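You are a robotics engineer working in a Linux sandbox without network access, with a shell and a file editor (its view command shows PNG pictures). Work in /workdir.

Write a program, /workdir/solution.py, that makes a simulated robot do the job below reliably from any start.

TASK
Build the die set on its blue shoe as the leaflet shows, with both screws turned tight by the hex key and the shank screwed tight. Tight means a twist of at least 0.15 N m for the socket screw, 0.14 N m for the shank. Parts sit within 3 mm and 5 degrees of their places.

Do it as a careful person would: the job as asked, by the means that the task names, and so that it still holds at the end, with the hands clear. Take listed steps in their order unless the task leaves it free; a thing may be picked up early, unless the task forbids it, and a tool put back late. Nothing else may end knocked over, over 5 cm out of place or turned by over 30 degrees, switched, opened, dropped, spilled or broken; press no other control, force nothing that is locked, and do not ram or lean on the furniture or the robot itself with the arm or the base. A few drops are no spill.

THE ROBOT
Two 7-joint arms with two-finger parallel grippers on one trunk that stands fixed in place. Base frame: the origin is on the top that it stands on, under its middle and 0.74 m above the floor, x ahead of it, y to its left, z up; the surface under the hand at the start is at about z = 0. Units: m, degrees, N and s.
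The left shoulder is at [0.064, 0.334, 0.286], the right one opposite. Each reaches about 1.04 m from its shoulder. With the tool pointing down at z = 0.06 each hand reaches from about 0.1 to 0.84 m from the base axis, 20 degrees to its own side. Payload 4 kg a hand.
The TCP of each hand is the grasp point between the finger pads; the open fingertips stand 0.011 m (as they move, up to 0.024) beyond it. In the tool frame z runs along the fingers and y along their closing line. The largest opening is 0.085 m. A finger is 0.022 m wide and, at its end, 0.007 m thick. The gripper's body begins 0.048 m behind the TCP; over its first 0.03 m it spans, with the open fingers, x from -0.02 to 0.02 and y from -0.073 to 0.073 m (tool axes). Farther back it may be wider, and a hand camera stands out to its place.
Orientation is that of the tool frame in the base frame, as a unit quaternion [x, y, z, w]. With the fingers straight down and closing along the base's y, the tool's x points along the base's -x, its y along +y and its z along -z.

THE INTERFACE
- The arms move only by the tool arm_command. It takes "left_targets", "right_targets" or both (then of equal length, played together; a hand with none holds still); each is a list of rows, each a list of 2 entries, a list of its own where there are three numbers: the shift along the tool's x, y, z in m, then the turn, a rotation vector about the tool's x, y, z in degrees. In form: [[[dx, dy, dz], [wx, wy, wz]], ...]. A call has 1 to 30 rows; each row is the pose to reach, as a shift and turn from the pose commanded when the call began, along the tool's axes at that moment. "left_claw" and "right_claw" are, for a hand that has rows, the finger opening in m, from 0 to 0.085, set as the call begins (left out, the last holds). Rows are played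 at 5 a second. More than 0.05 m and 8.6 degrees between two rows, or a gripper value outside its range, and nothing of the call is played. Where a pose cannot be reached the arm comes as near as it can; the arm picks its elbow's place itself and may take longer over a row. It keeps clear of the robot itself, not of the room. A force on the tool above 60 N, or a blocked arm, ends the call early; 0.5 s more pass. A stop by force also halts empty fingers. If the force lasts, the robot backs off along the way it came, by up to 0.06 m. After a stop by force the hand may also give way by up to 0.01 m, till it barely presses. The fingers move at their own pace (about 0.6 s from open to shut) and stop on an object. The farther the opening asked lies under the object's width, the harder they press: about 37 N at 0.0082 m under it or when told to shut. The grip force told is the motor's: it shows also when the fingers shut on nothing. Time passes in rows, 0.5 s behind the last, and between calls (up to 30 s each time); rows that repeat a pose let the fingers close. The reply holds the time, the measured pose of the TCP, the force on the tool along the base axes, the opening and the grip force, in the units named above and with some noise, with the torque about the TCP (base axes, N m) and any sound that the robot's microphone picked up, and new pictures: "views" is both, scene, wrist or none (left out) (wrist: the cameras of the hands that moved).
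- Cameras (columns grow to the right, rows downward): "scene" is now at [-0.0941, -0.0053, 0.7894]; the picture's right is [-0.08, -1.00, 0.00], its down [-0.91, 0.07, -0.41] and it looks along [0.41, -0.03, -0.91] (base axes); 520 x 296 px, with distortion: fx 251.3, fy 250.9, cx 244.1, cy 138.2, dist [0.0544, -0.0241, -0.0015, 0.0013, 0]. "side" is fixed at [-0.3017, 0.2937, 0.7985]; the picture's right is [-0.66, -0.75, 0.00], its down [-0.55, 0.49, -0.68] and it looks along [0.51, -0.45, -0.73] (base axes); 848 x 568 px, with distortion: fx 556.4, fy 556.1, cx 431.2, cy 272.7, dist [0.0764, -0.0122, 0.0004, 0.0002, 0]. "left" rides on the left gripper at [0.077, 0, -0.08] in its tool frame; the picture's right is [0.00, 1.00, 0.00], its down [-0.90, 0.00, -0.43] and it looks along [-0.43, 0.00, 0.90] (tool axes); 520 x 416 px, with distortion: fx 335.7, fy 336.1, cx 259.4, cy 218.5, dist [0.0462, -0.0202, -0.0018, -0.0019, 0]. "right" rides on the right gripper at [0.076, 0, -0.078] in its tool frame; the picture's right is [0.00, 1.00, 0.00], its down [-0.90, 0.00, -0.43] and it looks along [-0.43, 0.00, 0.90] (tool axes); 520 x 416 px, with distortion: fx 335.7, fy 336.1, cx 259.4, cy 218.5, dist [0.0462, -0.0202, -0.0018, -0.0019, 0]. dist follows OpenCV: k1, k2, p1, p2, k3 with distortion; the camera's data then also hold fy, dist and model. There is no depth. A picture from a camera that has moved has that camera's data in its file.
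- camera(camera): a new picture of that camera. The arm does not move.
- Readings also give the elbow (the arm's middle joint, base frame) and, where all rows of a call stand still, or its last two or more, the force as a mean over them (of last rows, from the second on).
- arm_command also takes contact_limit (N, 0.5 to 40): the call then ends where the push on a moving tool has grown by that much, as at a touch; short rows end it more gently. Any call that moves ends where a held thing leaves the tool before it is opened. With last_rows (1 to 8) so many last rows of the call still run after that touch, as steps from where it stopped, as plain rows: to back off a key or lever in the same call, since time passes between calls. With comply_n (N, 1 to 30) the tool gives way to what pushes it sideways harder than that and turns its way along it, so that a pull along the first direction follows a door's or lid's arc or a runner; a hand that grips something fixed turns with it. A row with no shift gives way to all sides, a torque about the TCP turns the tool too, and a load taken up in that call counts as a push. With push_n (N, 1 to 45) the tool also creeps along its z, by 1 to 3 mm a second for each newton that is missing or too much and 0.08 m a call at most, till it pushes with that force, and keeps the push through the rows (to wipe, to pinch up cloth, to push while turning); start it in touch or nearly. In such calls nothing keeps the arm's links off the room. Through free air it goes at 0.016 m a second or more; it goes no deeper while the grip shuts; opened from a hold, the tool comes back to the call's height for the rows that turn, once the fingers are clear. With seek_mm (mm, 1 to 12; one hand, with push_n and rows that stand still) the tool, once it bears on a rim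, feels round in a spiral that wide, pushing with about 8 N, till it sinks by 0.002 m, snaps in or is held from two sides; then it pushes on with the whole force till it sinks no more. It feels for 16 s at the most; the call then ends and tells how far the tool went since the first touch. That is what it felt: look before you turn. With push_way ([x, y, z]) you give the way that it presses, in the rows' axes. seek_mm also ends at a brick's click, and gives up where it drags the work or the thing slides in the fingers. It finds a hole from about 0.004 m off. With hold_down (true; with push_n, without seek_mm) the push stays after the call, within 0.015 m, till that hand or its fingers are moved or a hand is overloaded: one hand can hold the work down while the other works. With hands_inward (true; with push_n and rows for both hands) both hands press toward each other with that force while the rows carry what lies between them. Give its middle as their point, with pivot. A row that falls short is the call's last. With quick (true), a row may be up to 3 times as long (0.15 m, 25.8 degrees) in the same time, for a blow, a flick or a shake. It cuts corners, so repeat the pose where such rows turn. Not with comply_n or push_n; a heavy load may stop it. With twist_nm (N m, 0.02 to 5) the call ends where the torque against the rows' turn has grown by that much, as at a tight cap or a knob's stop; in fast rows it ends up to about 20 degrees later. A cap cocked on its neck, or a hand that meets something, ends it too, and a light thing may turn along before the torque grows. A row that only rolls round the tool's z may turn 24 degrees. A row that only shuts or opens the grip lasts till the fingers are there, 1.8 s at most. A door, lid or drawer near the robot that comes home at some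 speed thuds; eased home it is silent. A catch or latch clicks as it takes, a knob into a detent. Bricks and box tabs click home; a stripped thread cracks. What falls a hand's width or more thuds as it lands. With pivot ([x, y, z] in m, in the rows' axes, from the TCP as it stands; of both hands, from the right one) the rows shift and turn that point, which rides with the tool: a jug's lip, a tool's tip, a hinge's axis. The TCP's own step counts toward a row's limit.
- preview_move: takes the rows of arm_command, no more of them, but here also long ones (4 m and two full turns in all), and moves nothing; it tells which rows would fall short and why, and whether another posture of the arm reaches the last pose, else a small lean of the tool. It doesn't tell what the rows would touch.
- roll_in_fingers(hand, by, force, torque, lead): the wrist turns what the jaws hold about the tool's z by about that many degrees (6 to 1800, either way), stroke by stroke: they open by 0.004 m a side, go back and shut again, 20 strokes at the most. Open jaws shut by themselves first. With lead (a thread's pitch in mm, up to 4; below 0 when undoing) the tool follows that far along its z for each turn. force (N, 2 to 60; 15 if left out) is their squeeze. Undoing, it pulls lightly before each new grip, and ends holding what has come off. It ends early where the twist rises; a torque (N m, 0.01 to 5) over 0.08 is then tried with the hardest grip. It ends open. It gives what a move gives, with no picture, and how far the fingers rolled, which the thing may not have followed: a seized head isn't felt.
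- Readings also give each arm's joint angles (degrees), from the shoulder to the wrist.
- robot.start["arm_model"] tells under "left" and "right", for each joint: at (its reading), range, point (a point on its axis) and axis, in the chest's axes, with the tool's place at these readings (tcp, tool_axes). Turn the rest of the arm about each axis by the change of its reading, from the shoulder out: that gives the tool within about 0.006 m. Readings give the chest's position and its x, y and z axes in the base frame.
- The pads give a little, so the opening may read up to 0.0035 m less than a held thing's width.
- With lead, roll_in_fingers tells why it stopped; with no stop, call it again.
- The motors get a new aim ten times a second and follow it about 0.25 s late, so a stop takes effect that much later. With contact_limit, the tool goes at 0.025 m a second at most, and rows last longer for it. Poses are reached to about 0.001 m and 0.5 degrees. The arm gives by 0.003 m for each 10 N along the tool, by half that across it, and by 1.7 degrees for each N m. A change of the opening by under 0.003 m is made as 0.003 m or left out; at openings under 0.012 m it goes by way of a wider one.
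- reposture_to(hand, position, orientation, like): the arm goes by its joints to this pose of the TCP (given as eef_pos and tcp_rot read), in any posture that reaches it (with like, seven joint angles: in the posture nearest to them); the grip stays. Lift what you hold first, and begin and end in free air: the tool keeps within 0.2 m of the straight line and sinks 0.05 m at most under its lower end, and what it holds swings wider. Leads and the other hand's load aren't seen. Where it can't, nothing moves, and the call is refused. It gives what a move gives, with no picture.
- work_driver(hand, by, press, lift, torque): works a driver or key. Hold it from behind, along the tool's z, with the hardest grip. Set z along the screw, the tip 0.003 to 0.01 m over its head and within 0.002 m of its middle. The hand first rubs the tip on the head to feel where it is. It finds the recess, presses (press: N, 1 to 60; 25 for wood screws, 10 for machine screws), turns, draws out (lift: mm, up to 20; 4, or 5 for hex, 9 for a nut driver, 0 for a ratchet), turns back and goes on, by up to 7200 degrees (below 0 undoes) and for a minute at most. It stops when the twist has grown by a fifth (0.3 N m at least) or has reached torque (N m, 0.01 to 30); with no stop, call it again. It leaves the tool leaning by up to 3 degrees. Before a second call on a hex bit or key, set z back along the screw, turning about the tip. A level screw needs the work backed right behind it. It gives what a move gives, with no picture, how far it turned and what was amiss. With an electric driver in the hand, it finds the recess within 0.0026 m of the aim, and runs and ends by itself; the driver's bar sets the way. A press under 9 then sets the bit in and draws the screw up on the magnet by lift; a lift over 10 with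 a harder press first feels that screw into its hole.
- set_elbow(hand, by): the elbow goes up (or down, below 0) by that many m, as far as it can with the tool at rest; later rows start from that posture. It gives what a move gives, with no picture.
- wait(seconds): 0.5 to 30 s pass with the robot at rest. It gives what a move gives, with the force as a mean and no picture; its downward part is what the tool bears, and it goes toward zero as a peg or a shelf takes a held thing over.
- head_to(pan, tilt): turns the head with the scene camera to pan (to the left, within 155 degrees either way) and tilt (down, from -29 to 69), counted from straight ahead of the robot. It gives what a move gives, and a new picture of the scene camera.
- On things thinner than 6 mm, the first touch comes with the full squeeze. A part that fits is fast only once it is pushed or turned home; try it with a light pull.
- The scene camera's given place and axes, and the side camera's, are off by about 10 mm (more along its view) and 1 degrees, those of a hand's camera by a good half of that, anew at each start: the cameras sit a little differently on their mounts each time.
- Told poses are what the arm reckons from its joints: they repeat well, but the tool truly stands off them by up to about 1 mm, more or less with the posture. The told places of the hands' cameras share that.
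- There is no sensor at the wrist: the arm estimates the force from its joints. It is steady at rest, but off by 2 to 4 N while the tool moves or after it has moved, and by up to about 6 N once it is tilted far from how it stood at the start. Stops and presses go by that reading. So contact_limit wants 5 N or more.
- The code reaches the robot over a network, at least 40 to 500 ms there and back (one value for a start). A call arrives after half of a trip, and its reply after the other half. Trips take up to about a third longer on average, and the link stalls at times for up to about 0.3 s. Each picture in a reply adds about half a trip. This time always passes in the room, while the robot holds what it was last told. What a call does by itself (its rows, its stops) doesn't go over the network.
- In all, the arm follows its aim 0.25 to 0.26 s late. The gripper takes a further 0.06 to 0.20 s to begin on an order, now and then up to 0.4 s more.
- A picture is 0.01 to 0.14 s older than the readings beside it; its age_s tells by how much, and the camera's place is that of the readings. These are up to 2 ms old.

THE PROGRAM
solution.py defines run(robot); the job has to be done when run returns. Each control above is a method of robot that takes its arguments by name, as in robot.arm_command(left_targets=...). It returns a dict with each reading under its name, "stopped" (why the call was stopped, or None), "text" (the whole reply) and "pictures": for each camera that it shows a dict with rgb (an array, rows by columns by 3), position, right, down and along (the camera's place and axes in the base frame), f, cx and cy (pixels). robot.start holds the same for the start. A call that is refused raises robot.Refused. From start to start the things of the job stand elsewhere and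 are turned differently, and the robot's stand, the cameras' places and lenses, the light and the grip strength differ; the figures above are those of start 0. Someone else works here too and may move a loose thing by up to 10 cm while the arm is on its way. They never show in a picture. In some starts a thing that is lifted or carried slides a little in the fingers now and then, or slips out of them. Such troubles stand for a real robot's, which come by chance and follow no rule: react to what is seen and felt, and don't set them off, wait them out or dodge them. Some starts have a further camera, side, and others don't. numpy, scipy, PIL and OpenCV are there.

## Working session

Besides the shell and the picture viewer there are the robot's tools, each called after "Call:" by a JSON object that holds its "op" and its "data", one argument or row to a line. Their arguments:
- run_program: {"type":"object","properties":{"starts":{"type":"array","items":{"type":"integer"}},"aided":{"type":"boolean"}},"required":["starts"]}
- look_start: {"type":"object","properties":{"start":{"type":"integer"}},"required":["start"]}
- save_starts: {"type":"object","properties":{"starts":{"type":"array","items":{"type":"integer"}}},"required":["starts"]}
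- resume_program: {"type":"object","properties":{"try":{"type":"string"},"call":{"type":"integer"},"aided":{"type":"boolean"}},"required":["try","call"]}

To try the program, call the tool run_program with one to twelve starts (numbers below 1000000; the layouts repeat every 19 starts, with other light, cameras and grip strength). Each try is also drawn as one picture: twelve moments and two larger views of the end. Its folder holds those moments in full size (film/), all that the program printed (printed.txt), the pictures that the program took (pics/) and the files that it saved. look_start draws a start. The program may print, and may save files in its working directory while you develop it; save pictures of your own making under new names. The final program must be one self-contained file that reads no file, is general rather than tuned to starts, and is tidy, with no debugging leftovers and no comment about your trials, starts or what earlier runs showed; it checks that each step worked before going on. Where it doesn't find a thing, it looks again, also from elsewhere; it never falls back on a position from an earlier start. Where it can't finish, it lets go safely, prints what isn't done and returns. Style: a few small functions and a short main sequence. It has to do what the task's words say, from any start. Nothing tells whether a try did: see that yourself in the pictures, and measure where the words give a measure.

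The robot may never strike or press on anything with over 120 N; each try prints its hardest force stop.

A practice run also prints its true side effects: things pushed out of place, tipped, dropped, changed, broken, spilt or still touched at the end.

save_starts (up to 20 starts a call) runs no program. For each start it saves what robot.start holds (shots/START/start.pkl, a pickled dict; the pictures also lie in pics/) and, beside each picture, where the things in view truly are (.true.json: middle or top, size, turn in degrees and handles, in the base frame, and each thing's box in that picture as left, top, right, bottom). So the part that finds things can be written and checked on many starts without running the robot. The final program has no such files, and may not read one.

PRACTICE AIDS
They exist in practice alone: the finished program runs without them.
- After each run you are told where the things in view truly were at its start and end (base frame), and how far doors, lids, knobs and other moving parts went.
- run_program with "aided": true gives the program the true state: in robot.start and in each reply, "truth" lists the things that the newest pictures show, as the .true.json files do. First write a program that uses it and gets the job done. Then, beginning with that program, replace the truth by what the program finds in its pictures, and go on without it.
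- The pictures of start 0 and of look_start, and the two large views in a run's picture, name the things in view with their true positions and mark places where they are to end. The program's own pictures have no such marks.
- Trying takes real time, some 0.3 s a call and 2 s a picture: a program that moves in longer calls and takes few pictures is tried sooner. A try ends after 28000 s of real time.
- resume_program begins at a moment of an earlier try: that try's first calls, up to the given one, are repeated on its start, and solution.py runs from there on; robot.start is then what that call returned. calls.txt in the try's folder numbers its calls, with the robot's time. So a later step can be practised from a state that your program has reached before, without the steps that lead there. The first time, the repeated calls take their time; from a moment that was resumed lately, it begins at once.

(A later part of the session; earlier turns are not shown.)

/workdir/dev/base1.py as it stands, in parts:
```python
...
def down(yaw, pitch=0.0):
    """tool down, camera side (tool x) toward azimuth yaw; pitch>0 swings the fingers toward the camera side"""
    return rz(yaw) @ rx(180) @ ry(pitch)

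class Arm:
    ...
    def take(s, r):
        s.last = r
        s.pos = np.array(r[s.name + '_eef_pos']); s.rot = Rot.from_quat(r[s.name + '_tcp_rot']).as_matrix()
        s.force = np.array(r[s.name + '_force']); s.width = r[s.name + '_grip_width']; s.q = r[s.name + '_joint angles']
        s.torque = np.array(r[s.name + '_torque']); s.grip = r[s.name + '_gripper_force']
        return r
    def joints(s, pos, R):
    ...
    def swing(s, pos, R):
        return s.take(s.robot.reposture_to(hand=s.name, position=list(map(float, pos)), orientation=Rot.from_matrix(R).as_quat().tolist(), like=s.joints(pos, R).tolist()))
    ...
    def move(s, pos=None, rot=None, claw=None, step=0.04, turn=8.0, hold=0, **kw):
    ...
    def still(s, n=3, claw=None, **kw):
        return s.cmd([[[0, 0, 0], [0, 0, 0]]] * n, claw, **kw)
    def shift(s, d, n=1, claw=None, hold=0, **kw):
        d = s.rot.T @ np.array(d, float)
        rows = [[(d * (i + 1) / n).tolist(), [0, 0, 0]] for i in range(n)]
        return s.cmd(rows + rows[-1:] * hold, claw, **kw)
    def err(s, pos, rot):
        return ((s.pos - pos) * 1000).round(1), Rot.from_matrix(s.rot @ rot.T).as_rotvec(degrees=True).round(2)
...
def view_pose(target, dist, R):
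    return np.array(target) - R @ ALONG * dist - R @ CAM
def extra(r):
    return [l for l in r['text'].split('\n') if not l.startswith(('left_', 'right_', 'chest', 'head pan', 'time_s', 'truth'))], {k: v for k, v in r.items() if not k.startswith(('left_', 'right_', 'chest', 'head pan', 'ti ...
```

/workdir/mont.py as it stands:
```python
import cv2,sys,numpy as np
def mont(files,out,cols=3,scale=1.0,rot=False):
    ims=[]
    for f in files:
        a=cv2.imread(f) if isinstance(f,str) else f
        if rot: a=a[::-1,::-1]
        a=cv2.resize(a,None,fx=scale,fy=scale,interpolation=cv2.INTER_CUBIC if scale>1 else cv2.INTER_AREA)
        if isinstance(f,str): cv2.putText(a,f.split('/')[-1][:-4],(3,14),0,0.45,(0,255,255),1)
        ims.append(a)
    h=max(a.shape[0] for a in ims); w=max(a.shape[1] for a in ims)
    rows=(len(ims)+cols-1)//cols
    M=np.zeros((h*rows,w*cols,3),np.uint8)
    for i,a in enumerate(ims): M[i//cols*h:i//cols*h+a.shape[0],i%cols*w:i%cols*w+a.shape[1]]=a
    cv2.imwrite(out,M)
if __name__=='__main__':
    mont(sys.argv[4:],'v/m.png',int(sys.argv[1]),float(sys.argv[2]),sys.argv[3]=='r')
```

```bash
cd /workdir; cut -c1-420 $(ls -d runs/* | tail -1)/printed.txt
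```

```text
[-51.0, 9.2, -0.2, 90.4, -0.2, 80.6, 1.0] [-50.4   9.1   0.   90.4  -0.   80.5   0.4] (array([-0.2,  0.1, -0.4]), array([-0.21, -0.1 , -0.2 ])) 9.6 ([], {'stopped': None})
[-49.8, 9.1, 1.1, 90.3, -0.3, 80.7, 1.1] [-50.4   9.1   0.   90.4   0.   80.5   0.4] (array([-0.3, -0.4, -0.1]), array([0.26, 0.01, 0.1 ])) 19.4 ([], {'stopped': None})
[56.0, 7.7, -1.8, 99.6, 0.4, 72.9, -0.2] [57.7  7.5  0.  99.8 -0.  72.7  0. ] (array([-0.3,  0.1,  0. ]), array([ 0.26, -0.01, -0.09])) 25.1
0.16 0 (array([ 0.1, -0.4,  0.1]), array([-0.1 ,  0.06,  0.01])) (array([ 0.1, -0.3,  0. ]), array([-0.16, -0.05,  0.01])) [55.1, 17.7, -2.8, 116.1, 1.0, 46.0, -0.8] [-1.  -1.1  0.2]
0.16 60 (array([-0.1, -0.2, -0.2]), array([-0.11, -0.  ,  0.06])) (array([ 0.1, -0.1, -0.4]), array([ 0.  ,  0.  , -0.06])) [65.0, 17.7, 9.6, 116.3, -4.1, 46.4, -55.3] [ 0.6 -0.5  1.2]
0.16 120 (array([-0.1,  0.2,  0.8]), array([0.04, 0.16, 0.17])) (array([ 0.1,  0. , -0.1]), array([ 0.04,  0.16, -0.09])) [76.7, 18.4, 24.6, 116.6, -10.4, 47.2, -108.4] [ 0.6 -0.2  0.2]
0.26 120 (array([-0.9,  0.2, -0.2]), array([-0.02, -0.41, -0.18])) (array([0.8, 0.2, 0.1]), array([0.04, 0.16, 0.42])) [79.1, 9.7, 25.7, 105.7, -4.7, 65.7, -114.5] [-1.   0.2 -0.4]
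0.26 0 (array([-0.2, -0.3, -0.6]), array([ 0.26, -0.01, -0.14])) (array([-0.2, -0.2,  0.5]), array([-0.31, -0.09,  0.01])) [67.8, 9.1, 12.1, 105.7, -2.2, 65.2, 2.7] [-0.2 -0.1  0.1]
0.26 -120 (array([ 0.2, -0.1, -0.3]), array([-0.11, -0.  , -0.06])) (array([ 0.1, -0.3,  0.7]), array([-0.11, -0.  ,  0.17])) [56.3, 9.5, -1.3, 105.1, 0.2, 65.3, 119.8] [-0.2  0.2 -0.8]
0.16 -120 (array([-0.6,  0.7, -0.3]), array([ 0.35, -0.11, -0.4 ])) (array([ 0. ,  0.3, -0.3]), array([-0.11, -0.12,  0.17])) [55.4, 17.7, -2.6, 116.2, 1.1, 46.0, 119.0] [-0.5 -0.1 -0.8]
0.16 -60 (array([ 0.1, -0.3,  0.1]), array([ 0.02,  0.41, -0.09])) (array([0.4, 0. , 0.1]), array([-0.  , -0.  , -0.18])) [66.1, 17.6, 11.0, 116.3, -4.6, 46.4, 65.3] [-2.4 -1.  -0.1]
0.085 0.0851 0.011 [1.2 2.  0.8] | 0.011 [1.2 2.4 0.6] stopped in row 23 (left hand): the force on the tool changed by as much as was asked; the commanded pose now lies on the row's line, as far along as the tool got
0.07 0.0703 0.0164 [-0.2  0.4  0. ] | 0.0164 [-0.1  0.3 -0.3] stopped in row 18 (left hand): the force on the tool changed by as much as was asked; the commanded pose now lies on the row's line, as far along as the tool got
0.06 0.0604 0.019 [ 0.1 -0.7  1.2] | 0.019 [ 0.1 -1.   0.5] stopped in row 15 (left hand): the force on the tool changed by as much as was asked; the commanded pose now lies on the row's line, as far along as the tool got
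0.048 0.0485 0.0213 [-0.3  0.7  1.2] | 0.0213 [-0.2  0.5  0.9] stopped in row 12 (left hand): the force on the tool changed by as much as was asked; the commanded pose now lies on the row's line, as far along as the tool got
0.035 0.0353 0.023 [-0.3  0.2  0.7] | 0.023 [-0.3  0.1  0.2] stopped in row 10 (left hand): the force on the tool changed by as much as was asked; the commanded pose now lies on the row's line, as far along as the tool got
0.02 0.0205 0.0243 [ 0.6 -1.6  1.9] | 0.0243 [ 0.6 -1.8  1.6] stopped in row 8 (left hand): the force on the tool changed by as much as was asked; the commanded pose now lies on the row's line, as far along as the tool got
(["left joints allow a turn about the tool's z of: [250.0, -180.0]", "stopped in row 8 (left hand): the force on the tool changed by as much as was asked; the commanded pose now lies on the row's line, as far along as the tool got"], {'stopped': "stopped in row 8 (left hand): the force on the tool changed by as much as was asked; the commanded pose now lies on the row's line, as far along as the tool got", "left join
0.012 0.0125 0.0241 [-1.1  1.1  1.4] | 0.0241 [-1.1  1.   1.4] stopped in row 7 (left hand): the force on the tool changed by as much as was asked; the commanded pose now lies on the row's line, as far along as the tool got
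0.0 0.0 0.0241 [ 0.  -0.1  1.4] | 0.0241 [0.1 0.  1. ] stopped in row 9 (left hand): the force on the tool changed by as much as was asked; the commanded pose now lies on the row's line, as far along as the tool got
[0.1, 0.3, 0.03] {'stopped': None, 'text': 'left hand would fall short: row 1, 2 (row 1: joint 4 at its end (1 is at the shoulder); short by 0.008 m and 0.0 degrees; no clear posture reaches the last pose from here)', 'left hand would fall short': 'row 1, 2 (row 1: joint 4 at its end (1 is at the shoulder); short by 0.008 m and 0.0 degrees; no clear posture reaches the last pose from here)', 'pictures': {}}
[0.05, 0.02, 0.03] {'stopped': None, 'text': "left hand would fall short: row 2 (row 2: the arm would meet the robot's body; short by 0.054 m and 0.0 degrees; no clear posture reaches the last pose from here)", 'left hand would fall short': "row 2 (row 2: the arm would meet the robot's body; short by 0.054 m and 0.0 degrees; no clear posture reaches the last pose from here)", 'pictures': {}}
[0.3, -0.6, 0.03] {'stopped': None, 'text': 'left hand would fall short: row 2 (row 2: joint 4 at its end (1 is at the shoulder); short by 0.244 m and 0.0 degrees; no clear posture reaches the last pose from here)', 'left hand would fall short': 'row 2 (row 2: joint 4 at its end (1 is at the shoulder); short by 0.244 m and 0.0 degrees; no clear posture reaches the last pose from here)', 'pictures': {}}
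[0.3, 0, 0.1] {'stopped': None, 'text': 'every row is in reach', 'every row is in reach': '', 'pictures': {}}
[51.4, 4.1, -3.4, 103.6, 0.2, 72.1, -0.2] [ 54.9   4.2   0.  103.6   0.   72.2   0. ] (array([ 0. , -0.2,  0.3]), array([ 0.15, -0.05, -0.2 ])) 157.2
0.16 0 (array([-0.9, -0.7, -0.7]), array([-0.05,  0.1 ,  0.31])) (array([0.4, 0.2, 0.6]), array([ 0.1 ,  0.05, -0.1 ])) [53.5, 14.9, -1.3, 120.1, 0.4, 45.0, -0.3] [-1.   0.1 -0.8]
0.16 60 (array([-0.1,  0.4, -0.1]), array([-0.03, -0.25, -0.05])) (array([ 0.3, -0.5,  0. ]), array([-0.13,  0.22, -0.21])) [42.2, 15.9, -14.9, 119.6, 5.5, 45.3, 54.2] [-1.2 -0.5 -0.8]
0.16 120 (array([ 0.3,  0.4, -0.2]), array([-0.01, -0.11,  0.43])) (array([-0.7,  0.3,  0. ]), array([-0.01, -0.11, -0.25])) [32.7, 17.2, -27.4, 119.6, 11.2, 45.5, 107.7] [ 0.7  0.3 -2. ]
0.26 120 (array([ 0.3, -0.1,  0.2]), array([-0.11,  0.01,  0.32])) (array([ 0.8, -0.1, -0.1]), array([-0.22,  0.12, -0.14])) [28.1, 8.3, -30.0, 108.0, 4.6, 65.1, 114.9] [-0.5  0.7 -1.2]
0.26 0 (array([-0.1,  0. , -0.1]), array([ 0.36,  0.06, -0.35])) (array([0. , 0.2, 0. ]), array([-0.1 , -0.05,  0.31])) [38.2, 7.2, -18.6, 108.5, 2.7, 64.8, -2.5] [-0.4  0.2 -1.6]
0.26 -120 (array([ 0.3, -0.1, -0.1]), array([0.28, 0.23, 0.04])) (array([-0.9,  0. , -0.2]), array([-0.34, -0.32,  0.14])) [47.3, 6.6, -8.8, 108.8, 1.5, 64.7, -121.6] [ 0.   1.6 -1.4]
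0.16 -120 (array([0.2, 0.5, 0.3]), array([ 0.06,  0.1 , -0.21])) (array([ 0.3, -0.6,  0.5]), array([ 0.16,  0.03, -0.21])) [47.5, 15.1, -8.4, 120.1, 2.9, 44.8, -123.0] [-1.  0. -1.]
0.16 -60 (array([0. , 0.5, 0.1]), array([-0.22,  0.24,  0.2 ])) (array([-0.3, -0.6, -0.5]), array([-0.12, -0.22,  0.09])) [38.0, 16.3, -20.7, 119.9, 8.5, 45.1, -69.1] [ 0.2 -0.9 -2.7]
0.085 0.0851 0.0111 [ 0.4 -0.8  0.1] | 0.0112 [ 0.5 -1.1 -0.1] stopped in row 24 (right hand): the force on the tool changed by as much as was asked; the commanded pose now lies on the row's line, as far along as the tool got
0.07 0.0703 0.0166 [ 0.7 -0.1  1.3] | 0.0166 [ 0.9 -0.3  1.1] stopped in row 17 (right hand): the force on the tool changed by as much as was asked; the commanded pose now lies on the row's line, as far along as the tool got
0.06 0.0601 0.019 [-1.5 -0.8  2.3] | 0.019 [-1.6 -0.5  2.3] stopped in row 12 (right hand): the force on the tool changed by as much as was asked; the commanded pose now lies on the row's line, as far along as the tool got
0.048 0.0485 0.0215 [-0.9 -1.9  0. ] | 0.0215 [-0.7 -2.  -0.3] stopped in row 12 (right hand): the force on the tool changed by as much as was asked; the commanded pose now lies on the row's line, as far along as the tool got
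0.035 0.0353 0.0234 [ 0.7 -0.2  0.7] | 0.0234 [ 0.8 -0.3  0.6] stopped in row 10 (right hand): the force on the tool changed by as much as was asked; the commanded pose now lies on the row's line, as far along as the tool got
0.02 0.0205 0.0242 [ 0.9 -0.9  1.9] | 0.0242 [ 1.1 -1.   1.7] stopped in row 8 (right hand): the force on the tool changed by as much as was asked; the commanded pose now lies on the row's line, as far along as the tool got
(["right joints allow a turn about the tool's z of: [230.0, -260.0]", "stopped in row 8 (right hand): the force on the tool changed by as much as was asked; the commanded pose now lies on the row's line, as far along as the tool got"], {'stopped': "stopped in row 8 (right hand): the force on the tool changed by as much as was asked; the commanded pose now lies on the row's line, as far along as the tool got", "right 
0.012 0.0119 0.0246 [-0.5 -0.6  1.5] | 0.0246 [-0.2 -0.6  1.2] stopped in row 9 (right hand): the force on the tool changed by as much as was asked; the commanded pose now lies on the row's line, as far along as the tool got
0.0 0.0 0.024 [-1.8 -0.1  0.2] | 0.024 [-1.5 -0.2 -0.2] stopped in row 10 (right hand): the force on the tool changed by as much as was asked; the commanded pose now lies on the row's line, as far along as the tool got
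[0.1, -0.3, 0.03] {'stopped': None, 'text': 'right hand would fall short: row 2 (row 2: joint 4 at its end (1 is at the shoulder); short by 0.171 m and 0.0 degrees; no clear posture reaches the last pose from here)', 'right hand would fall short': 'row 2 (row 2: joint 4 at its end (1 is at the shoulder); short by 0.171 m and 0.0 degrees; no clear posture reaches the last pose from here)', 'pictures': {}}
[0.05, 0.02, 0.03] {'stopped': None, 'text': "right hand would fall short: row 2 (row 2: the arm would meet the robot's body; short by 0.043 m and 0.0 degrees; no clear posture reaches the last pose from here)", 'right hand would fall short': "row 2 (row 2: the arm would meet the robot's body; short by 0.043 m and 0.0 degrees; no clear posture reaches the last pose from here)", 'pictures': {}}
[0.3, 0.6, 0.03] {'stopped': None, 'text': 'right hand would fall short: row 2 (row 2: joint 4 at its end (1 is at the shoulder); short by 0.244 m and 0.0 degrees; no clear posture reaches the last pose from here)', 'right hand would fall short': 'row 2 (row 2: joint 4 at its end (1 is at the shoulder); short by 0.244 m and 0.0 degrees; no clear posture reaches the last pose from here)', 'pictures': {}}
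[0.3, 0, 0.1] {'stopped': None, 'text': 'every row is in reach', 'every row is in reach': '', 'pictures': {}}
```

```bash
cd /workdir; cat > dev/cam.py <<'E'
import numpy as np, cv2, json, glob
from scipy.spatial.transform import Rotation as Rot
from scipy.optimize import least_squares
np.set_printoptions(precision=4, suppress=True, linewidth=200)
def load(f):
    p = json.load(open(f[:-4] + '.json')); p['rgb'] = cv2.imread(f)[..., ::-1].copy(); return p

class View:
    def __init__(self, pic, fix=np.zeros(6)):
        self.rgb = pic['rgb']
        self.lens = np.array([[pic['f'], 0, pic['cx']], [0, pic.get('fy', pic['f']), pic['cy']], [0, 0, 1.0]])
        self.dist = np.array(pic.get('dist', np.zeros(5)), float)
        self.told = np.array(pic['position'], float), Rot.from_matrix(np.array([pic['right'], pic['down'], pic['along']]).T).as_matrix()
        self.correct(fix)
    def correct(self, fix):
        self.pos = self.told[0] + self.told[1] @ fix[:3]
        self.rot = self.told[1] @ Rot.from_rotvec(fix[3:]).as_matrix()
        return self
    def pixels(self, pts):
        c = (pts - self.pos) @ self.rot
        z = np.maximum(c[..., 2], 1e-3)
        x, y = np.clip(c[..., 0] / z, -1.6, 1.6), np.clip(c[..., 1] / z, -1.6, 1.6)
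        k1, k2, p1, p2, _ = self.dist
        r = x * x + y * y; g = 1 + k1 * r + k2 * r * r
        u = x * g + 2 * p1 * x * y + p2 * (r + 2 * x * x); v = y * g + p1 * (r + 2 * y * y) + 2 * p2 * x * y
        return np.stack([u * self.lens[0, 0] + self.lens[0, 2], v * self.lens[1, 1] + self.lens[1, 2]], -1)
    def rays(self, px):
        n = cv2.undistortPoints(np.asarray(px, float).reshape(-1, 1, 2), self.lens, self.dist).reshape(-1, 2)
        return np.c_[n, np.ones(len(n))]
    def ground(self, rays, z=0.0):
        d = rays @ self.rot.T
        return self.pos + d * ((z - self.pos[2]) / d[:, 2:])
    def ortho(self, c, z, half, res):
        n = int(half / res); g = np.arange(-n, n + 1) * res
        X, Y = np.meshgrid(c[0] + g, c[1] + g, indexing='ij')
        px = self.pixels(np.stack([X, Y, np.full_like(X, z)], -1)).astype(np.float32)
        return cv2.remap(self.rgb, px[..., 0], px[..., 1], cv2.INTER_CUBIC)

def calibrate(pics, verbose=False):
    views = [View(p) for p in pics]
    sift = cv2.SIFT_create(1500, contrastThreshold=0.008, enable_precise_upscale=True)
    feats = []
    for v in views:
        k, d = sift.detectAndCompute(cv2.cvtColor(v.rgb, cv2.COLOR_RGB2GRAY), None)
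        feats.append((v.rays([p.pt for p in k]), d))
    pairs = []
    for i in range(len(views)):
        for j in range(i):
            m = [(a.queryIdx, a.trainIdx) for a, b in cv2.BFMatcher().knnMatch(feats[i][1], feats[j][1], k=2) if a.distance < 0.8 * b.distance]
            if not m: continue
            m = np.array(m); a, b = feats[i][0][m[:, 0]], feats[j][0][m[:, 1]]
            ok = np.linalg.norm(views[i].ground(a) - views[j].ground(b), axis=1) < 0.03
            pairs.append((i, j, a[ok], b[ok]))
    def gaps(fix):
        for v in views: v.correct(fix)
        return np.concatenate([(views[i].ground(a) - views[j].ground(b))[:, :2] for i, j, a, b in pairs]).ravel()
    fix = np.zeros(6)
    for scale in (0.004, 0.001, 0.0004):
        fix = least_squares(gaps, fix, loss='cauchy', f_scale=scale, x_scale=[1, 1, 1, 4, 4, 4]).x
    g = np.linalg.norm(gaps(fix).reshape(-1, 2), axis=1)
    if verbose: print(len(g), (g < 0.001).sum(), 'median mm', round(np.median(g[g < 0.002]) * 1000, 2), fix[:3] * 1000, np.degrees(fix[3:]))
    return fix
E
cat > t1.py <<'E'
import sys; sys.path.insert(0,'dev')
from cam import *
import time,pickle
F={}
for h in ('left','right'):
    fs=sorted(glob.glob(f'runs/003_start6/pics/*{h}.png'))[1:]
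    P=[load(f) for f in fs]; t=time.time()
    F[h]=calibrate(P,True); print(time.time()-t)
    calibrate(P[:8],True); calibrate([P[i] for i in (0,2,4,6,8,9)],True); calibrate([P[i] for i in (1,3,5,7,9,10)],True);calibrate([P[i] for i in (0,2,5,11,12)],True)
pickle.dump(F,open('fix6.pkl','wb'))
E
python3 t1.py
```

```text
18744 15561 median mm 0.4 [-3.4975 -2.9666  0.1206] [-0.377  -0.083  -0.5701]
2.5495026111602783
6303 5386 median mm 0.38 [-3.7079 -2.9881 -0.0515] [-0.3839 -0.0371 -0.6359]
3250 2683 median mm 0.39 [-3.4725 -3.0252  0.1987] [-0.3917 -0.0867 -0.6149]
3282 2716 median mm 0.37 [-3.6839 -3.0616 -0.5009] [-0.4109 -0.0351 -0.6731]
1152 967 median mm 0.39 [-3.2402 -3.1567  0.3317] [-0.4005 -0.1587 -0.4939]
13189 9194 median mm 0.63 [ 0.4899 -0.8769 -5.8978] [ 0.0884 -0.5553  0.3169]
2.5237841606140137
4190 3095 median mm 0.57 [ 0.1413 -0.9273 -4.2   ] [ 0.1173 -0.4317  0.0434]
2381 1739 median mm 0.57 [ 0.5783 -0.9742 -4.0266] [ 0.0956 -0.5459  0.2681]
2269 1650 median mm 0.57 [ 0.1786 -0.5495 -5.2828] [ 0.1637 -0.5209  0.3977]
902 664 median mm 0.53 [ 0.2604 -0.3022 -6.9528] [ 0.1731 -0.434   0.1347]
```

```bash
cd /workdir; cat > t2.py <<'E'
import sys; sys.path.insert(0,'dev')
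from cam import *
import time,pickle
F=pickle.load(open('fix6.pkl','rb'))
for h in ('left','right'):
    fs=sorted(glob.glob(f'runs/003_start6/pics/*{h}.png'))[1:]
    P=[load(f) for f in fs]
    views=[View(p,F[h]) for p in P]
    sift = cv2.SIFT_create(1500, contrastThreshold=0.008, enable_precise_upscale=True)
    feats=[]
    for v in views:
        k, d = sift.detectAndCompute(cv2.cvtColor(v.rgb, cv2.COLOR_RGB2GRAY), None)
        feats.append((v.rays([p.pt for p in k]), d))
    pairs=[]
    for i in range(len(views)):
        for j in range(i):
            m = np.array([(a.queryIdx, a.trainIdx) for a, b in cv2.BFMatcher().knnMatch(feats[i][1], feats[j][1], k=2) if a.distance < 0.8 * b.distance])
            a, b = feats[i][0][m[:, 0]], feats[j][0][m[:, 1]]
            ok = np.linalg.norm(views[i].ground(a) - views[j].ground(b), axis=1) < 0.002
            pairs.append((i, j, a[ok][::2], b[ok][::2]))
    N=len(views)
    def gaps(x,per=False):
        s=np.array([1+x[6],1+x[6],1]); o=np.array([x[7],x[8],0])
        for k,v in enumerate(views):
            v.correct(x[:6])
            if per: v.pos=v.pos+x[10+k*4:13+k*4]; v.rot=Rot.from_rotvec([0,0,x[13+k*4]]).as_matrix()@v.rot
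        g=np.concatenate([(views[i].ground(a*s+o,x[9]) - views[j].ground(b*s+o,x[9]))[:, :2] for i, j, a, b in pairs]).ravel()
        return np.r_[g,x[10:]*0.3,x[6:10]*W]
    for W in (np.array([100,100,100,100]),np.array([0,100,100,100]),np.array([0,0,0,0]),np.array([100,100,100,0])):
        r=least_squares(gaps,np.r_[F[h],np.zeros(4)],loss='cauchy',f_scale=0.0005)
        print(h,r.x[:3]*1e3,np.degrees(r.x[3:6]),r.x[6:],np.median(abs(r.fun))*1e3)
    W=np.array([100]*4)
    r=least_squares(gaps,np.r_[F[h],np.zeros(4+4*N)],loss='cauchy',f_scale=0.0005,args=(True,))
    print(h,r.x[:3]*1e3,np.degrees(r.x[3:6]),np.median(abs(r.fun))*1e3)
    print((r.x[10:].reshape(-1,4)*[1e3,1e3,1e3,57.3]).round(2).T); print([p['age_s'] for p in P])
E
python3 t2.py
```

```text
left [-3.491  -3.2023  0.253 ] [-0.3896 -0.0837 -0.5758] [ 0.      0.      0.     -0.0005] 0.2120614655791147
left [-3.4897 -3.2033  0.3118] [-0.3897 -0.084  -0.5756] [ 0.0002  0.      0.     -0.0005] 0.21209856318633868
left [-3.6549 -3.285   0.4228] [-0.3433 -0.1526 -0.5784] [ 0.0008  0.0019  0.0011 -0.0006] 0.20903413794952364
left [-3.4912 -3.2044  0.2542] [-0.3897 -0.0837 -0.5759] [ 0.      0.      0.     -0.0005] 0.2120471381892551
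left [ -0.0949 -33.449  248.9886] [-0.3984 -0.0521 -0.6939] 0.0002923181503765304
[[  -0.09    0.24    0.56    0.09    0.22   -0.38   -0.18   -0.32  -48.98    1.     -0.72  -30.83   68.29  -22.  ]
 [   0.41   -0.19   -0.66   -0.53    0.42    0.22   -0.27   -0.39    0.    -51.36   49.2   -59.78    1.96   33.95]
 [  -0.24    0.2     0.34  -99.83 -100.5  -100.39    0.21    0.13  -20.33  -20.76  -20.16  -35.07  -34.24  -24.75]
 [  -0.     -0.      0.      0.     -0.      0.      0.      0.      0.     -0.     -0.     -0.     -0.      0.  ]]
[0.041, 0.032, 0.043, 0.028, 0.036, 0.014, 0.04, 0.014, 0.031, 0.04, 0.035, 0.013, 0.018, 0.035]
right [ 0.4405 -0.2158 -6.1574] [ 0.126  -0.5439  0.3143] [-0.      0.      0.      0.0013] 0.32089226282792926
right [ 0.4418 -0.2225 -6.4767] [ 0.1236 -0.5436  0.3142] [-0.0011  0.      0.      0.0014] 0.32036436622240316
right [ 0.395  -0.4076 -6.1025] [ 0.2229 -0.5612  0.3167] [0.0004 0.0005 0.0024 0.0012] 0.3178994064617982
right [ 0.4404 -0.2144 -6.1578] [ 0.126  -0.5439  0.3143] [-0.      0.      0.      0.0014] 0.3207369881594313
right [  0.072  -33.9567 250.151 ] [ 0.1659 -0.6276  0.4211] 0.000421835305693119
[[  0.2    0.35   0.03  -0.27  -0.24   0.17  -0.23  -0.05 -49.99   0.21   0.06  67.52 -28.86 -23.41]
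 [ -0.65   0.8   -0.76   0.24  -0.24   0.23  -0.12   0.67   0.31 -50.12  49.8   -6.21  62.28 -33.99]
 [ -0.39   0.38   0.28 -99.41 -99.72 -99.53  -0.29   0.82 -19.74 -19.83 -19.84 -33.9  -35.08 -25.21]
 [  0.     0.    -0.    -0.     0.    -0.     0.    -0.    -0.     0.     0.     0.    -0.    -0.  ]]
[0.031, 0.025, 0.016, 0.022, 0.027, 0.039, 0.037, 0.032, 0.024, 0.044, 0.045, 0.03, 0.024, 0.018]
```

```bash
cd /workdir; cat > t3.py <<'E'
import sys; sys.path.insert(0,'dev')
from cam import *
import pickle
from scipy import ndimage as ndi
F=pickle.load(open('fix6.pkl','rb'))
def V(n):
    f=glob.glob(f'runs/002_start6/pics/{n:03d}_*.png')[0]; return View(load(f),F['left' if 'left' in f else 'right'])
def grid(v,c,z,yaw,hx,hy,res=0.00015):
    gx=np.arange(-hx,hx,res); gy=np.arange(hy,-hy,-res)
    X,Y=np.meshgrid(gx,gy); a=np.radians(yaw)
    px=v.pixels(np.stack([c[0]+X*np.cos(a)-Y*np.sin(a),c[1]+X*np.sin(a)+Y*np.cos(a),np.full_like(X,z)],-1)).astype(np.float32)
    im=cv2.remap(v.rgb,px[...,0],px[...,1],cv2.INTER_CUBIC)[...,::-1]
    im=np.clip((im/255.)**0.7*255,0,255).astype(np.uint8).copy()
    for x in np.arange(-100,101,5):
        for y in np.arange(-100,101,5):
            u,w=int(round((x/1e3+hx)/res)),int(round((hy-y/1e3)/res))
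            if 0<=u<im.shape[1] and 0<=w<im.shape[0]: cv2.circle(im,(u,w),2 if x%10==0 and y%10==0 else 1,(0,255,0) if x and y else (0,0,255),-1)
    return im
if __name__=='__main__':
    from mont import mont
    mont([grid(V(18),(0.325,0),0.020,-90,0.085,0.047,0.00022),grid(V(22),(0.325,0),0.020,-90,0.085,0.047,0.00022),
      grid(V(27),(0.438,0.068),0.020,98,0.085,0.047,0.00022)[90:-90],grid(V(31),(0.438,0.068),0.020,98,0.085,0.047,0.00022)[90:-90]],'v/m.png',2)
E
python3 t3.py
```

```text
(no output)
```

View /workdir/v/m.png

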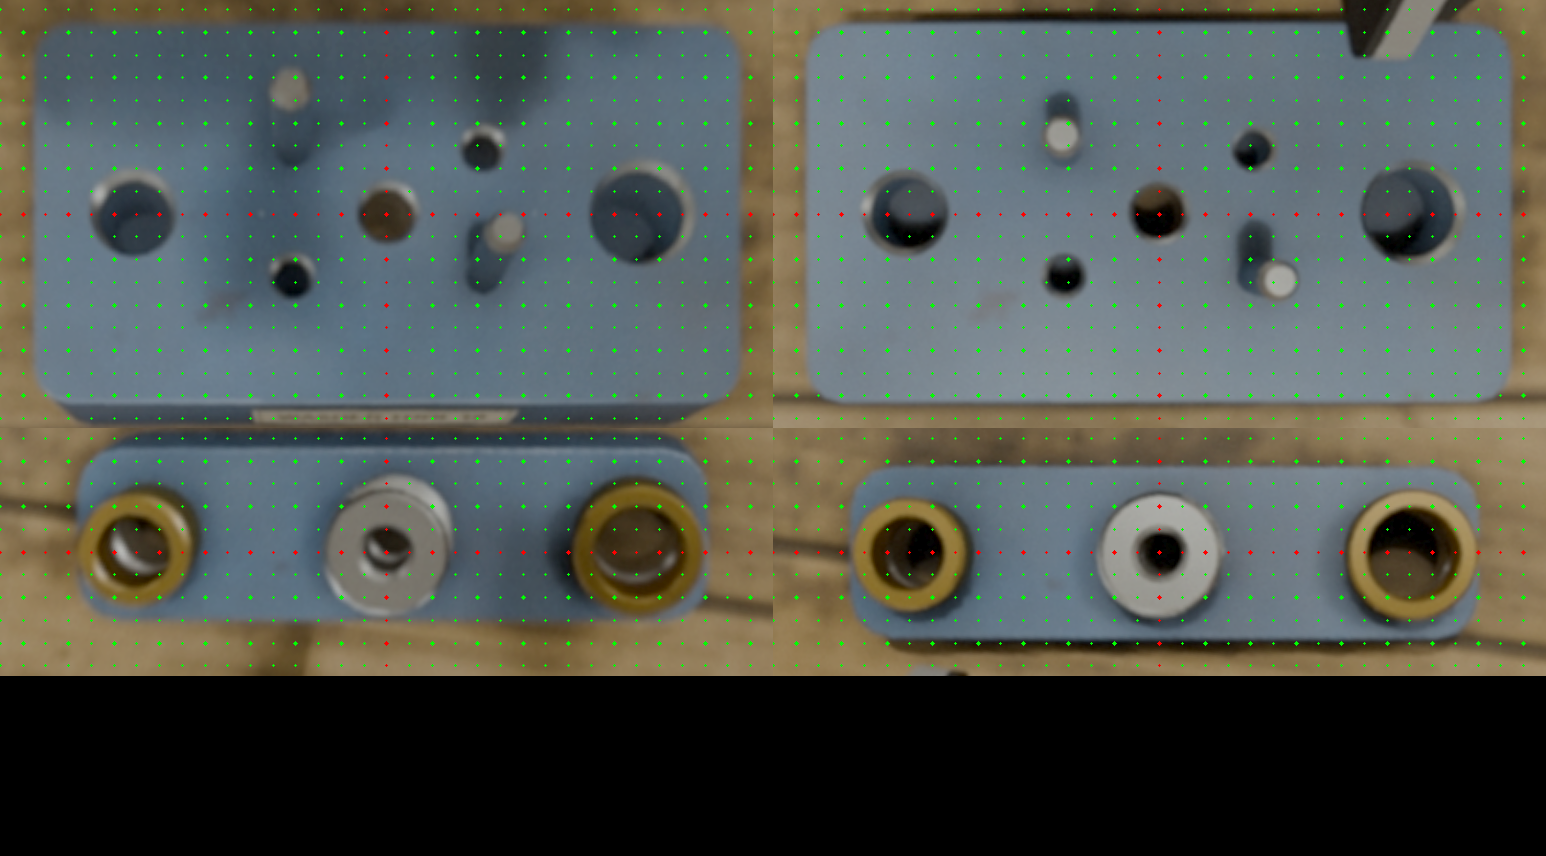

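```bash
cd /workdir; cat > t4.py <<'E'
from t3 import *
from mont import mont
r=0.0002
mont([grid(V(41),(0.264,0.298),0.016,22,0.036,0.03,r),grid(V(59),(0.349,0.202),0.012,39,0.036,0.03,r),grid(V(50),(0.206,0.185),0.016,0,0.036,0.03,r),
grid(V(86),(0.228,-0.169),0.005,90,0.036,0.03,r),grid(V(77),(0.455,-0.176),0.018,0,0.036,0.03,r),grid(V(68),(0.329,-0.17),0.056,0,0.036,0.03,r),
grid(V(86),(0.295,-0.179),0.106,-90,0.036,0.03,r),grid(V(94),(0.41,-0.281),0.113,-90,0.036,0.03,r)],'v/m.png',4)
E
python3 t4.py
```

```text
(no output)
```

View /workdir/v/m.png

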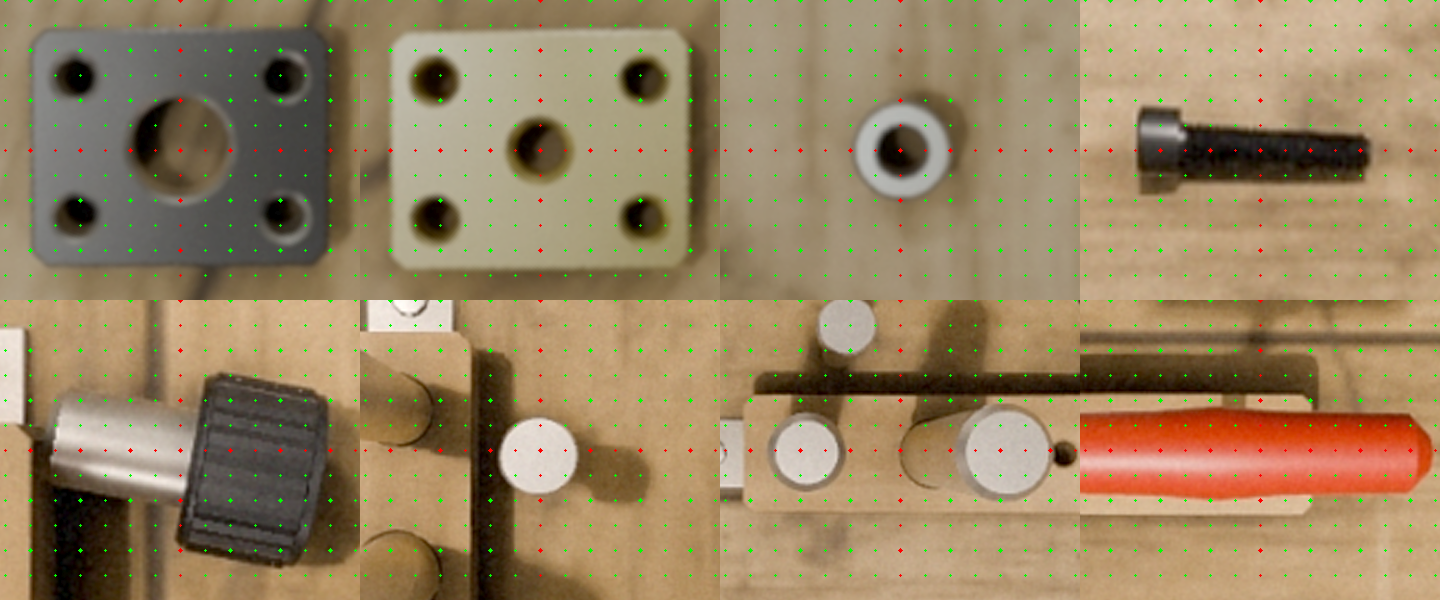

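```bash
cd /workdir; cat > dev/e3.py <<'E'
def show(A, tag, r, t0=[0]):
    print(f"{tag} t={r['time_s']:.0f} pos={(A.pos*1000).round(1)} F={A.force} T={A.torque} w={A.width} g={A.grip}", [l[:230] for l in extra(r)[0] if 'joints allow' not in l])
def park(A):
    A.move([A.pos[0], A.pos[1], 0.3]); A.swing([0.3, 0.62 * A.side, 0.32], down(50 * A.side))
def run(robot):
    L, R = Arm(robot, 'left'), Arm(robot, 'right')
    park(L); park(R)
    p = np.array([0.3, 0.0, 0.25]); O = down(54)
    R.swing(p, O); print(R.err(p, O))
    for i in range(3): R.take(robot.wait(seconds=0.5)); print('wait', R.err(p, O))
    for i in range(3): R.still(2); print('still', R.err(p, O))
    for i in range(2):
        R.shift([0, 0, -0.1], 3); print('down', R.err(p - [0, 0, 0.1], O))
        for i in range(2): R.take(robot.wait(seconds=0.5)); print(' wait', R.err(p - [0, 0, 0.1], O))
        R.shift([0, 0, 0.1], 3, hold=3); print('up hold', R.err(p, O))
        for i in range(2): R.take(robot.wait(seconds=0.5)); print(' wait', R.err(p, O))
    for d in (0.0003, 0.0003, -0.0003, -0.0003):
        R.shift([d, 0, 0], 1, hold=1); print('small', d, R.err(p, O))
    # hand model: left looks at right
    R.swing([0.3, -0.1, 0.2], down(0))
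    Ol = down(-90, 90 - 25.5)
    L.swing(view_pose([0.3, -0.1, 0.29], 0.3, Ol), Ol)
    log = []
    for yaw, w in ((0, 0.085), (90, 0.085), (90, 0.03), (-90, 0.0), (0, 0.0)):
        R.move([0.3, -0.1, 0.2], down(yaw), claw=w, hold=4)
        r = robot.camera(camera='left'); log.append((R.pos, R.rot, r['pictures']['left']))
    pickle.dump(log, open('hand.pkl', 'wb'))
    # handover poses
    park(L); park(R)
    H = np.array([0.3, 0.0, 0.17])
    for A, B in ((L, R), (R, L)):
        zA = np.array([0, -A.side, -1]) / 2 ** .5; up = np.array([0, -A.side, 1]) / 2 ** .5
        for sx in (-1, 1):
            RA = np.c_[sx * up, np.cross(zA, sx * up), zA]
            xB = np.array([1.0, 0, 0]); RB = np.c_[xB, np.cross(-up, xB), -up]
            pA = H - zA * 0.02; pB = H + up * (0.031 - 0.013 + 0.024)
            print(A.name, sx, A.joints(pA, RA).round(), B.joints(pB, RB).round())
            try:
                A.swing(pA + [0, 0, 0.02], RA); A.move(pA, RA, claw=0.008)
                B.swing(pB + up * 0.08, RB)
                r = B.move(pB, RB, claw=0.03, step=0.02); show(B, 'approach', r); print(B.err(pB, RB), A.q, B.q)
                robot.camera(camera='side')
                r = B.move(pB - up * 0.01, RB, claw=0.012, step=0.02); show(B, 'closer', r); print(B.err(pB - up * 0.01, RB))
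                B.move(pB + up * 0.1, RB)
            except robot.Refused as e: print('refused', e)
            B.swing([0.3, 0.5 * B.side, 0.32], down(50 * B.side))
E
cat dev/base1.py dev/e3.py > solution.py
```

```text
(no output)
```

Call:
{"op": "run_program", "data": {
  "starts": [6]
}}

```text
start 6: the program ran to its end; ended at 175 s after 69 calls; force stops 0; side effects: none; picture: runs/004_start6/film.png
truly, at the start (base frame, m): thin pillar middle [0.295, -0.159, 0.056], turned -90.0 degrees; thick pillar middle [0.295, -0.199, 0.056], turned -90.0 degrees; die block middle [0.264, 0.298, 0.008], turned 22.0 degrees; die bush middle [0.206, 0.185, 0.008], turned 5.0 degrees; stripper plate middle [0.349, 0.202, 0.006], turned 39.0 degrees; die spring middle [0.206, 0.115, 0.025], turned -36.0 degrees; die spring middle [0.483, 0.182, 0.025], turned 147.0 degrees; top plate middle [0.438, 0.068, 0.01], turned 98.0 degrees; punch middle [0.329, -0.17, 0.028], turned 141.0 degrees; socket screw middle [0.228, -0.169, 0.005], turned 88.0 degrees; socket screw middle [0.148, -0.262, 0.005], turned 122.0 degrees; shank middle [0.455, -0.176, 0.018], turned 174.0 degrees; hex key middle [0.41, -0.271, 0.063], turned -90.0 degrees; leaflet middle [0.631, -0.016, 0.133], turned -86.0 degrees; carton middle [0.691, -0.365, 0.025], turned -89.0 degrees; die shoe middle [0.325, 0.0, 0.021], turned -90.0 degrees
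truly, at the end (base frame, m): thin pillar middle [0.295, -0.159, 0.056], turned -90.0 degrees; thick pillar middle [0.295, -0.199, 0.056], turned -90.0 degrees; die block middle [0.264, 0.298, 0.008], turned 22.0 degrees; die bush middle [0.206, 0.185, 0.008], turned 5.0 degrees; stripper plate middle [0.349, 0.202, 0.006], turned 39.0 degrees; die spring middle [0.206, 0.115, 0.025], turned -36.0 degrees; die spring middle [0.483, 0.182, 0.025], turned 147.0 degrees; top plate middle [0.438, 0.068, 0.01], turned 98.0 degrees; punch middle [0.329, -0.17, 0.028], turned 141.0 degrees; socket screw middle [0.228, -0.169, 0.005], turned 88.0 degrees; socket screw middle [0.148, -0.262, 0.005], turned 122.0 degrees; shank middle [0.455, -0.176, 0.018], turned 174.0 degrees; die shoe middle [0.325, 0.0, 0.021], turned -90.0 degrees; hex key middle [0.41, -0.271, 0.063], turned -90.0 degrees; leaflet middle [0.631, -0.016, 0.133], turned -86.0 degrees
05, -0.25]))
 wait (array([0.4, 0.4, 0.1]), array([ 0.15, -0.05, -0.25]))
up hold (array([ 0.8,  0.3, -0.1]), array([ 0.15, -0.05, -0.25]))
 wait (array([ 0.7,  0.2, -0.2]), array([ 0.15, -0.05, -0.25]))
 wait (array([ 0.8,  0.2, -0.2]), array([ 0.15, -0.05, -0.25]))
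down (array([ 0.5, -0.2, -0.3]), array([ 0.  ,  0.  , -0.25]))
 wait (array([ 0.5, -0.1,  0. ]), array([ 0.15, -0.05, -0.25]))
 wait (array([ 0.5, -0.2,  0. ]), array([ 0.15, -0.05, -0.25]))
up hold (array([1. , 0.3, 0. ]), array([ 0.15, -0.05, -0.25]))
 wait (array([ 1. ,  0.3, -0.2]), array([ 0.15, -0.05, -0.25]))
 wait (array([ 1. ,  0.2, -0.2]), array([ 0.15, -0.05, -0.25]))
small 0.0003 (array([ 1. ,  0.2, -0.1]), array([ 0.15, -0.05, -0.25]))
small 0.0003 (array([ 1. ,  0.2, -0.1]), array([ 0.15, -0.05, -0.25]))
small -0.0003 (array([ 1. ,  0.2, -0.1]), array([ 0.15, -0.05, -0.25]))
small -0.0003 (array([ 1. ,  0.2, -0.1]), array([ 0.15, -0.05, -0.25]))
left -1 [ 22.  17.   0. 138. -85.  41. -37.] [ 19.  14.   0. 137. -78.  43.  48.]
approach t=112 pos=[299.9 -30.1 199.4] F=[-1.8 -2.1 -0.8] T=[ 0.15 -0.03 -0.54] w=0.03 g=0.1 []
(array([-0.1, -0.4, -0.3]), array([0.03, 0.11, 0.04])) [19.6, 17.5, -2.7, 137.6, -84.6, 40.3, -36.9] [13.1, 14.4, -6.3, 137.0, -77.3, 41.6, 47.7]
closer t=114 pos=[300.3 -22.7 194.7] F=[-1.1 -3.5  3.4] T=[ 0.42 -0.16 -0.44] w=0.0119 g=0.5 []
(array([ 0.3, -0.1,  2.1]), array([ 0.18, -0.04,  0.11]))
left 1 [ 22.  17.   0. 138. -85.  41. 143.] [ 19.  14.   0. 137. -78.  43.  48.]
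approach t=136 pos=[300.  -29.2 199.6] F=[-0.5 -2.8 -1.2] T=[ 0.18 -0.07 -0.35] w=0.03 g=0.1 []
(array([ 0. ,  0.5, -0.1]), array([-0.08, -0.04,  0.11])) [20.5, 17.6, -0.9, 137.7, -84.7, 41.5, 144.5] [12.9, 14.3, -6.9, 136.9, -77.3, 41.3, 47.6]
closer t=138 pos=[300.8 -23.6 193.7] F=[-1.3 -4.1  2.7] T=[ 0.15 -0.04 -0.56] w=0.0119 g=0.6 []
(array([ 0.8, -1. ,  1.1]), array([ 0.03, -0.26,  0.02]))
right -1 [ 22.  17.   0. 138. -85.  41. -37.] [ 19.  14.   0. 137. -78.  43.  48.]
refused it found no way there; nothing moved
right 1 [ 22.  17.   0. 138. -85.  41. 143.] [ 19.  14.   0. 137. -78.  43.  48.]
approach t=168 pos=[299.6  29.2 199.3] F=[-0.1 -0.1 -3.5] T=[-0.46  0.   -0.01] w=0.03 g=0.1 []
(array([-0.4, -0.5, -0.4]), array([-0.03,  0.06, -0.15])) [19.6, 17.3, -2.7, 137.3, -83.9, 40.4, 142.5] [12.6, 14.5, -7.0, 137.0, -77.4, 41.5, 48.0]
closer t=170 pos=[300.6  22.9 195.7] F=[-2.   1.9  3.8] T=[-0.69 -0.15  0.05] w=0.0125 g=1.7 []
(array([0.6, 0.3, 3.1]), array([-0.54, -0.24, -0.27]))
```

```bash
cd /workdir; cut -c1-420 $(ls -d runs/* | tail -1)/printed.txt; ls $(ls -d runs/* | tail -1)
```

```text
(array([0.1, 0.2, 0.2]), array([-0.21,  0.15, -0.15]))
wait (array([0.4, 0. , 0.2]), array([-0.16,  0.31, -0.15]))
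wait (array([0.4, 0. , 0.2]), array([-0.16,  0.31, -0.15]))
wait (array([0.4, 0. , 0.2]), array([-0.16,  0.31, -0.15]))
still (array([0.4, 0. , 0.2]), array([-0.16,  0.31, -0.15]))
still (array([0.4, 0. , 0.2]), array([-0.16,  0.31, -0.15]))
still (array([0.4, 0. , 0.2]), array([-0.16,  0.31, -0.15]))
down (array([ 0.6,  0.2, -0.4]), array([ 0.  ,  0.  , -0.25]))
 wait (array([0.4, 0.4, 0.1]), array([ 0.15, -0.05, -0.25]))
 wait (array([0.4, 0.4, 0.1]), array([ 0.15, -0.05, -0.25]))
up hold (array([ 0.8,  0.3, -0.1]), array([ 0.15, -0.05, -0.25]))
 wait (array([ 0.7,  0.2, -0.2]), array([ 0.15, -0.05, -0.25]))
 wait (array([ 0.8,  0.2, -0.2]), array([ 0.15, -0.05, -0.25]))
down (array([ 0.5, -0.2, -0.3]), array([ 0.  ,  0.  , -0.25]))
 wait (array([ 0.5, -0.1,  0. ]), array([ 0.15, -0.05, -0.25]))
 wait (array([ 0.5, -0.2,  0. ]), array([ 0.15, -0.05, -0.25]))
up hold (array([1. , 0.3, 0. ]), array([ 0.15, -0.05, -0.25]))
 wait (array([ 1. ,  0.3, -0.2]), array([ 0.15, -0.05, -0.25]))
 wait (array([ 1. ,  0.2, -0.2]), array([ 0.15, -0.05, -0.25]))
small 0.0003 (array([ 1. ,  0.2, -0.1]), array([ 0.15, -0.05, -0.25]))
small 0.0003 (array([ 1. ,  0.2, -0.1]), array([ 0.15, -0.05, -0.25]))
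small -0.0003 (array([ 1. ,  0.2, -0.1]), array([ 0.15, -0.05, -0.25]))
small -0.0003 (array([ 1. ,  0.2, -0.1]), array([ 0.15, -0.05, -0.25]))
left -1 [ 22.  17.   0. 138. -85.  41. -37.] [ 19.  14.   0. 137. -78.  43.  48.]
approach t=112 pos=[299.9 -30.1 199.4] F=[-1.8 -2.1 -0.8] T=[ 0.15 -0.03 -0.54] w=0.03 g=0.1 []
(array([-0.1, -0.4, -0.3]), array([0.03, 0.11, 0.04])) [19.6, 17.5, -2.7, 137.6, -84.6, 40.3, -36.9] [13.1, 14.4, -6.3, 137.0, -77.3, 41.6, 47.7]
closer t=114 pos=[300.3 -22.7 194.7] F=[-1.1 -3.5  3.4] T=[ 0.42 -0.16 -0.44] w=0.0119 g=0.5 []
(array([ 0.3, -0.1,  2.1]), array([ 0.18, -0.04,  0.11]))
left 1 [ 22.  17.   0. 138. -85.  41. 143.] [ 19.  14.   0. 137. -78.  43.  48.]
approach t=136 pos=[300.  -29.2 199.6] F=[-0.5 -2.8 -1.2] T=[ 0.18 -0.07 -0.35] w=0.03 g=0.1 []
(array([ 0. ,  0.5, -0.1]), array([-0.08, -0.04,  0.11])) [20.5, 17.6, -0.9, 137.7, -84.7, 41.5, 144.5] [12.9, 14.3, -6.9, 136.9, -77.3, 41.3, 47.6]
closer t=138 pos=[300.8 -23.6 193.7] F=[-1.3 -4.1  2.7] T=[ 0.15 -0.04 -0.56] w=0.0119 g=0.6 []
(array([ 0.8, -1. ,  1.1]), array([ 0.03, -0.26,  0.02]))
right -1 [ 22.  17.   0. 138. -85.  41. -37.] [ 19.  14.   0. 137. -78.  43.  48.]
refused it found no way there; nothing moved
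right 1 [ 22.  17.   0. 138. -85.  41. 143.] [ 19.  14.   0. 137. -78.  43.  48.]
approach t=168 pos=[299.6  29.2 199.3] F=[-0.1 -0.1 -3.5] T=[-0.46  0.   -0.01] w=0.03 g=0.1 []
(array([-0.4, -0.5, -0.4]), array([-0.03,  0.06, -0.15])) [19.6, 17.3, -2.7, 137.3, -83.9, 40.4, 142.5] [12.6, 14.5, -7.0, 137.0, -77.4, 41.5, 48.0]
closer t=170 pos=[300.6  22.9 195.7] F=[-2.   1.9  3.8] T=[-0.69 -0.15  0.05] w=0.0125 g=1.7 []
(array([0.6, 0.3, 3.1]), array([-0.54, -0.24, -0.27]))
calls.txt
film
film.png
hand.pkl
pics
printed.txt
solution.py
```

```bash
cd /workdir; cat > t5.py <<'E'
import sys; sys.path.insert(0,'dev')
from cam import *
import pickle
from mont import mont
F=pickle.load(open('fix6.pkl','rb'))
log=pickle.load(open('runs/004_start6/hand.pkl','rb'))
ims=[]
for (p,R,pic),ax in zip([log[0],log[1],log[2],log[3]],(0,1,1,1)):
    v=View(pic,F['left']); res=0.0006
    gx=np.arange(-0.12,0.12,res); gz=np.arange(-0.24,0.04,res)
    X,Z=np.meshgrid(gx,gz)
    P=p+X[...,None]*R[:,ax]+Z[...,None]*R[:,2]
    px=v.pixels(P).astype(np.float32)
    im=cv2.remap(v.rgb,px[...,0],px[...,1],cv2.INTER_CUBIC)[...,::-1]
    im=np.clip((im/255.)**0.55*255,0,255).astype(np.uint8).copy()
    for x in range(-120,121,20):
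        for z in range(-240,41,20):
            cv2.circle(im,(int((x/1e3+0.12)/res),int((z/1e3+0.24)/res)),2 if x%100==0 and z%100==0 else 1,(0,255,0) if x and z else (0,0,255),-1)
    ims.append(im)
mont(ims,'v/m.png',4)
E
python3 t5.py
```

```text
(no output)
```

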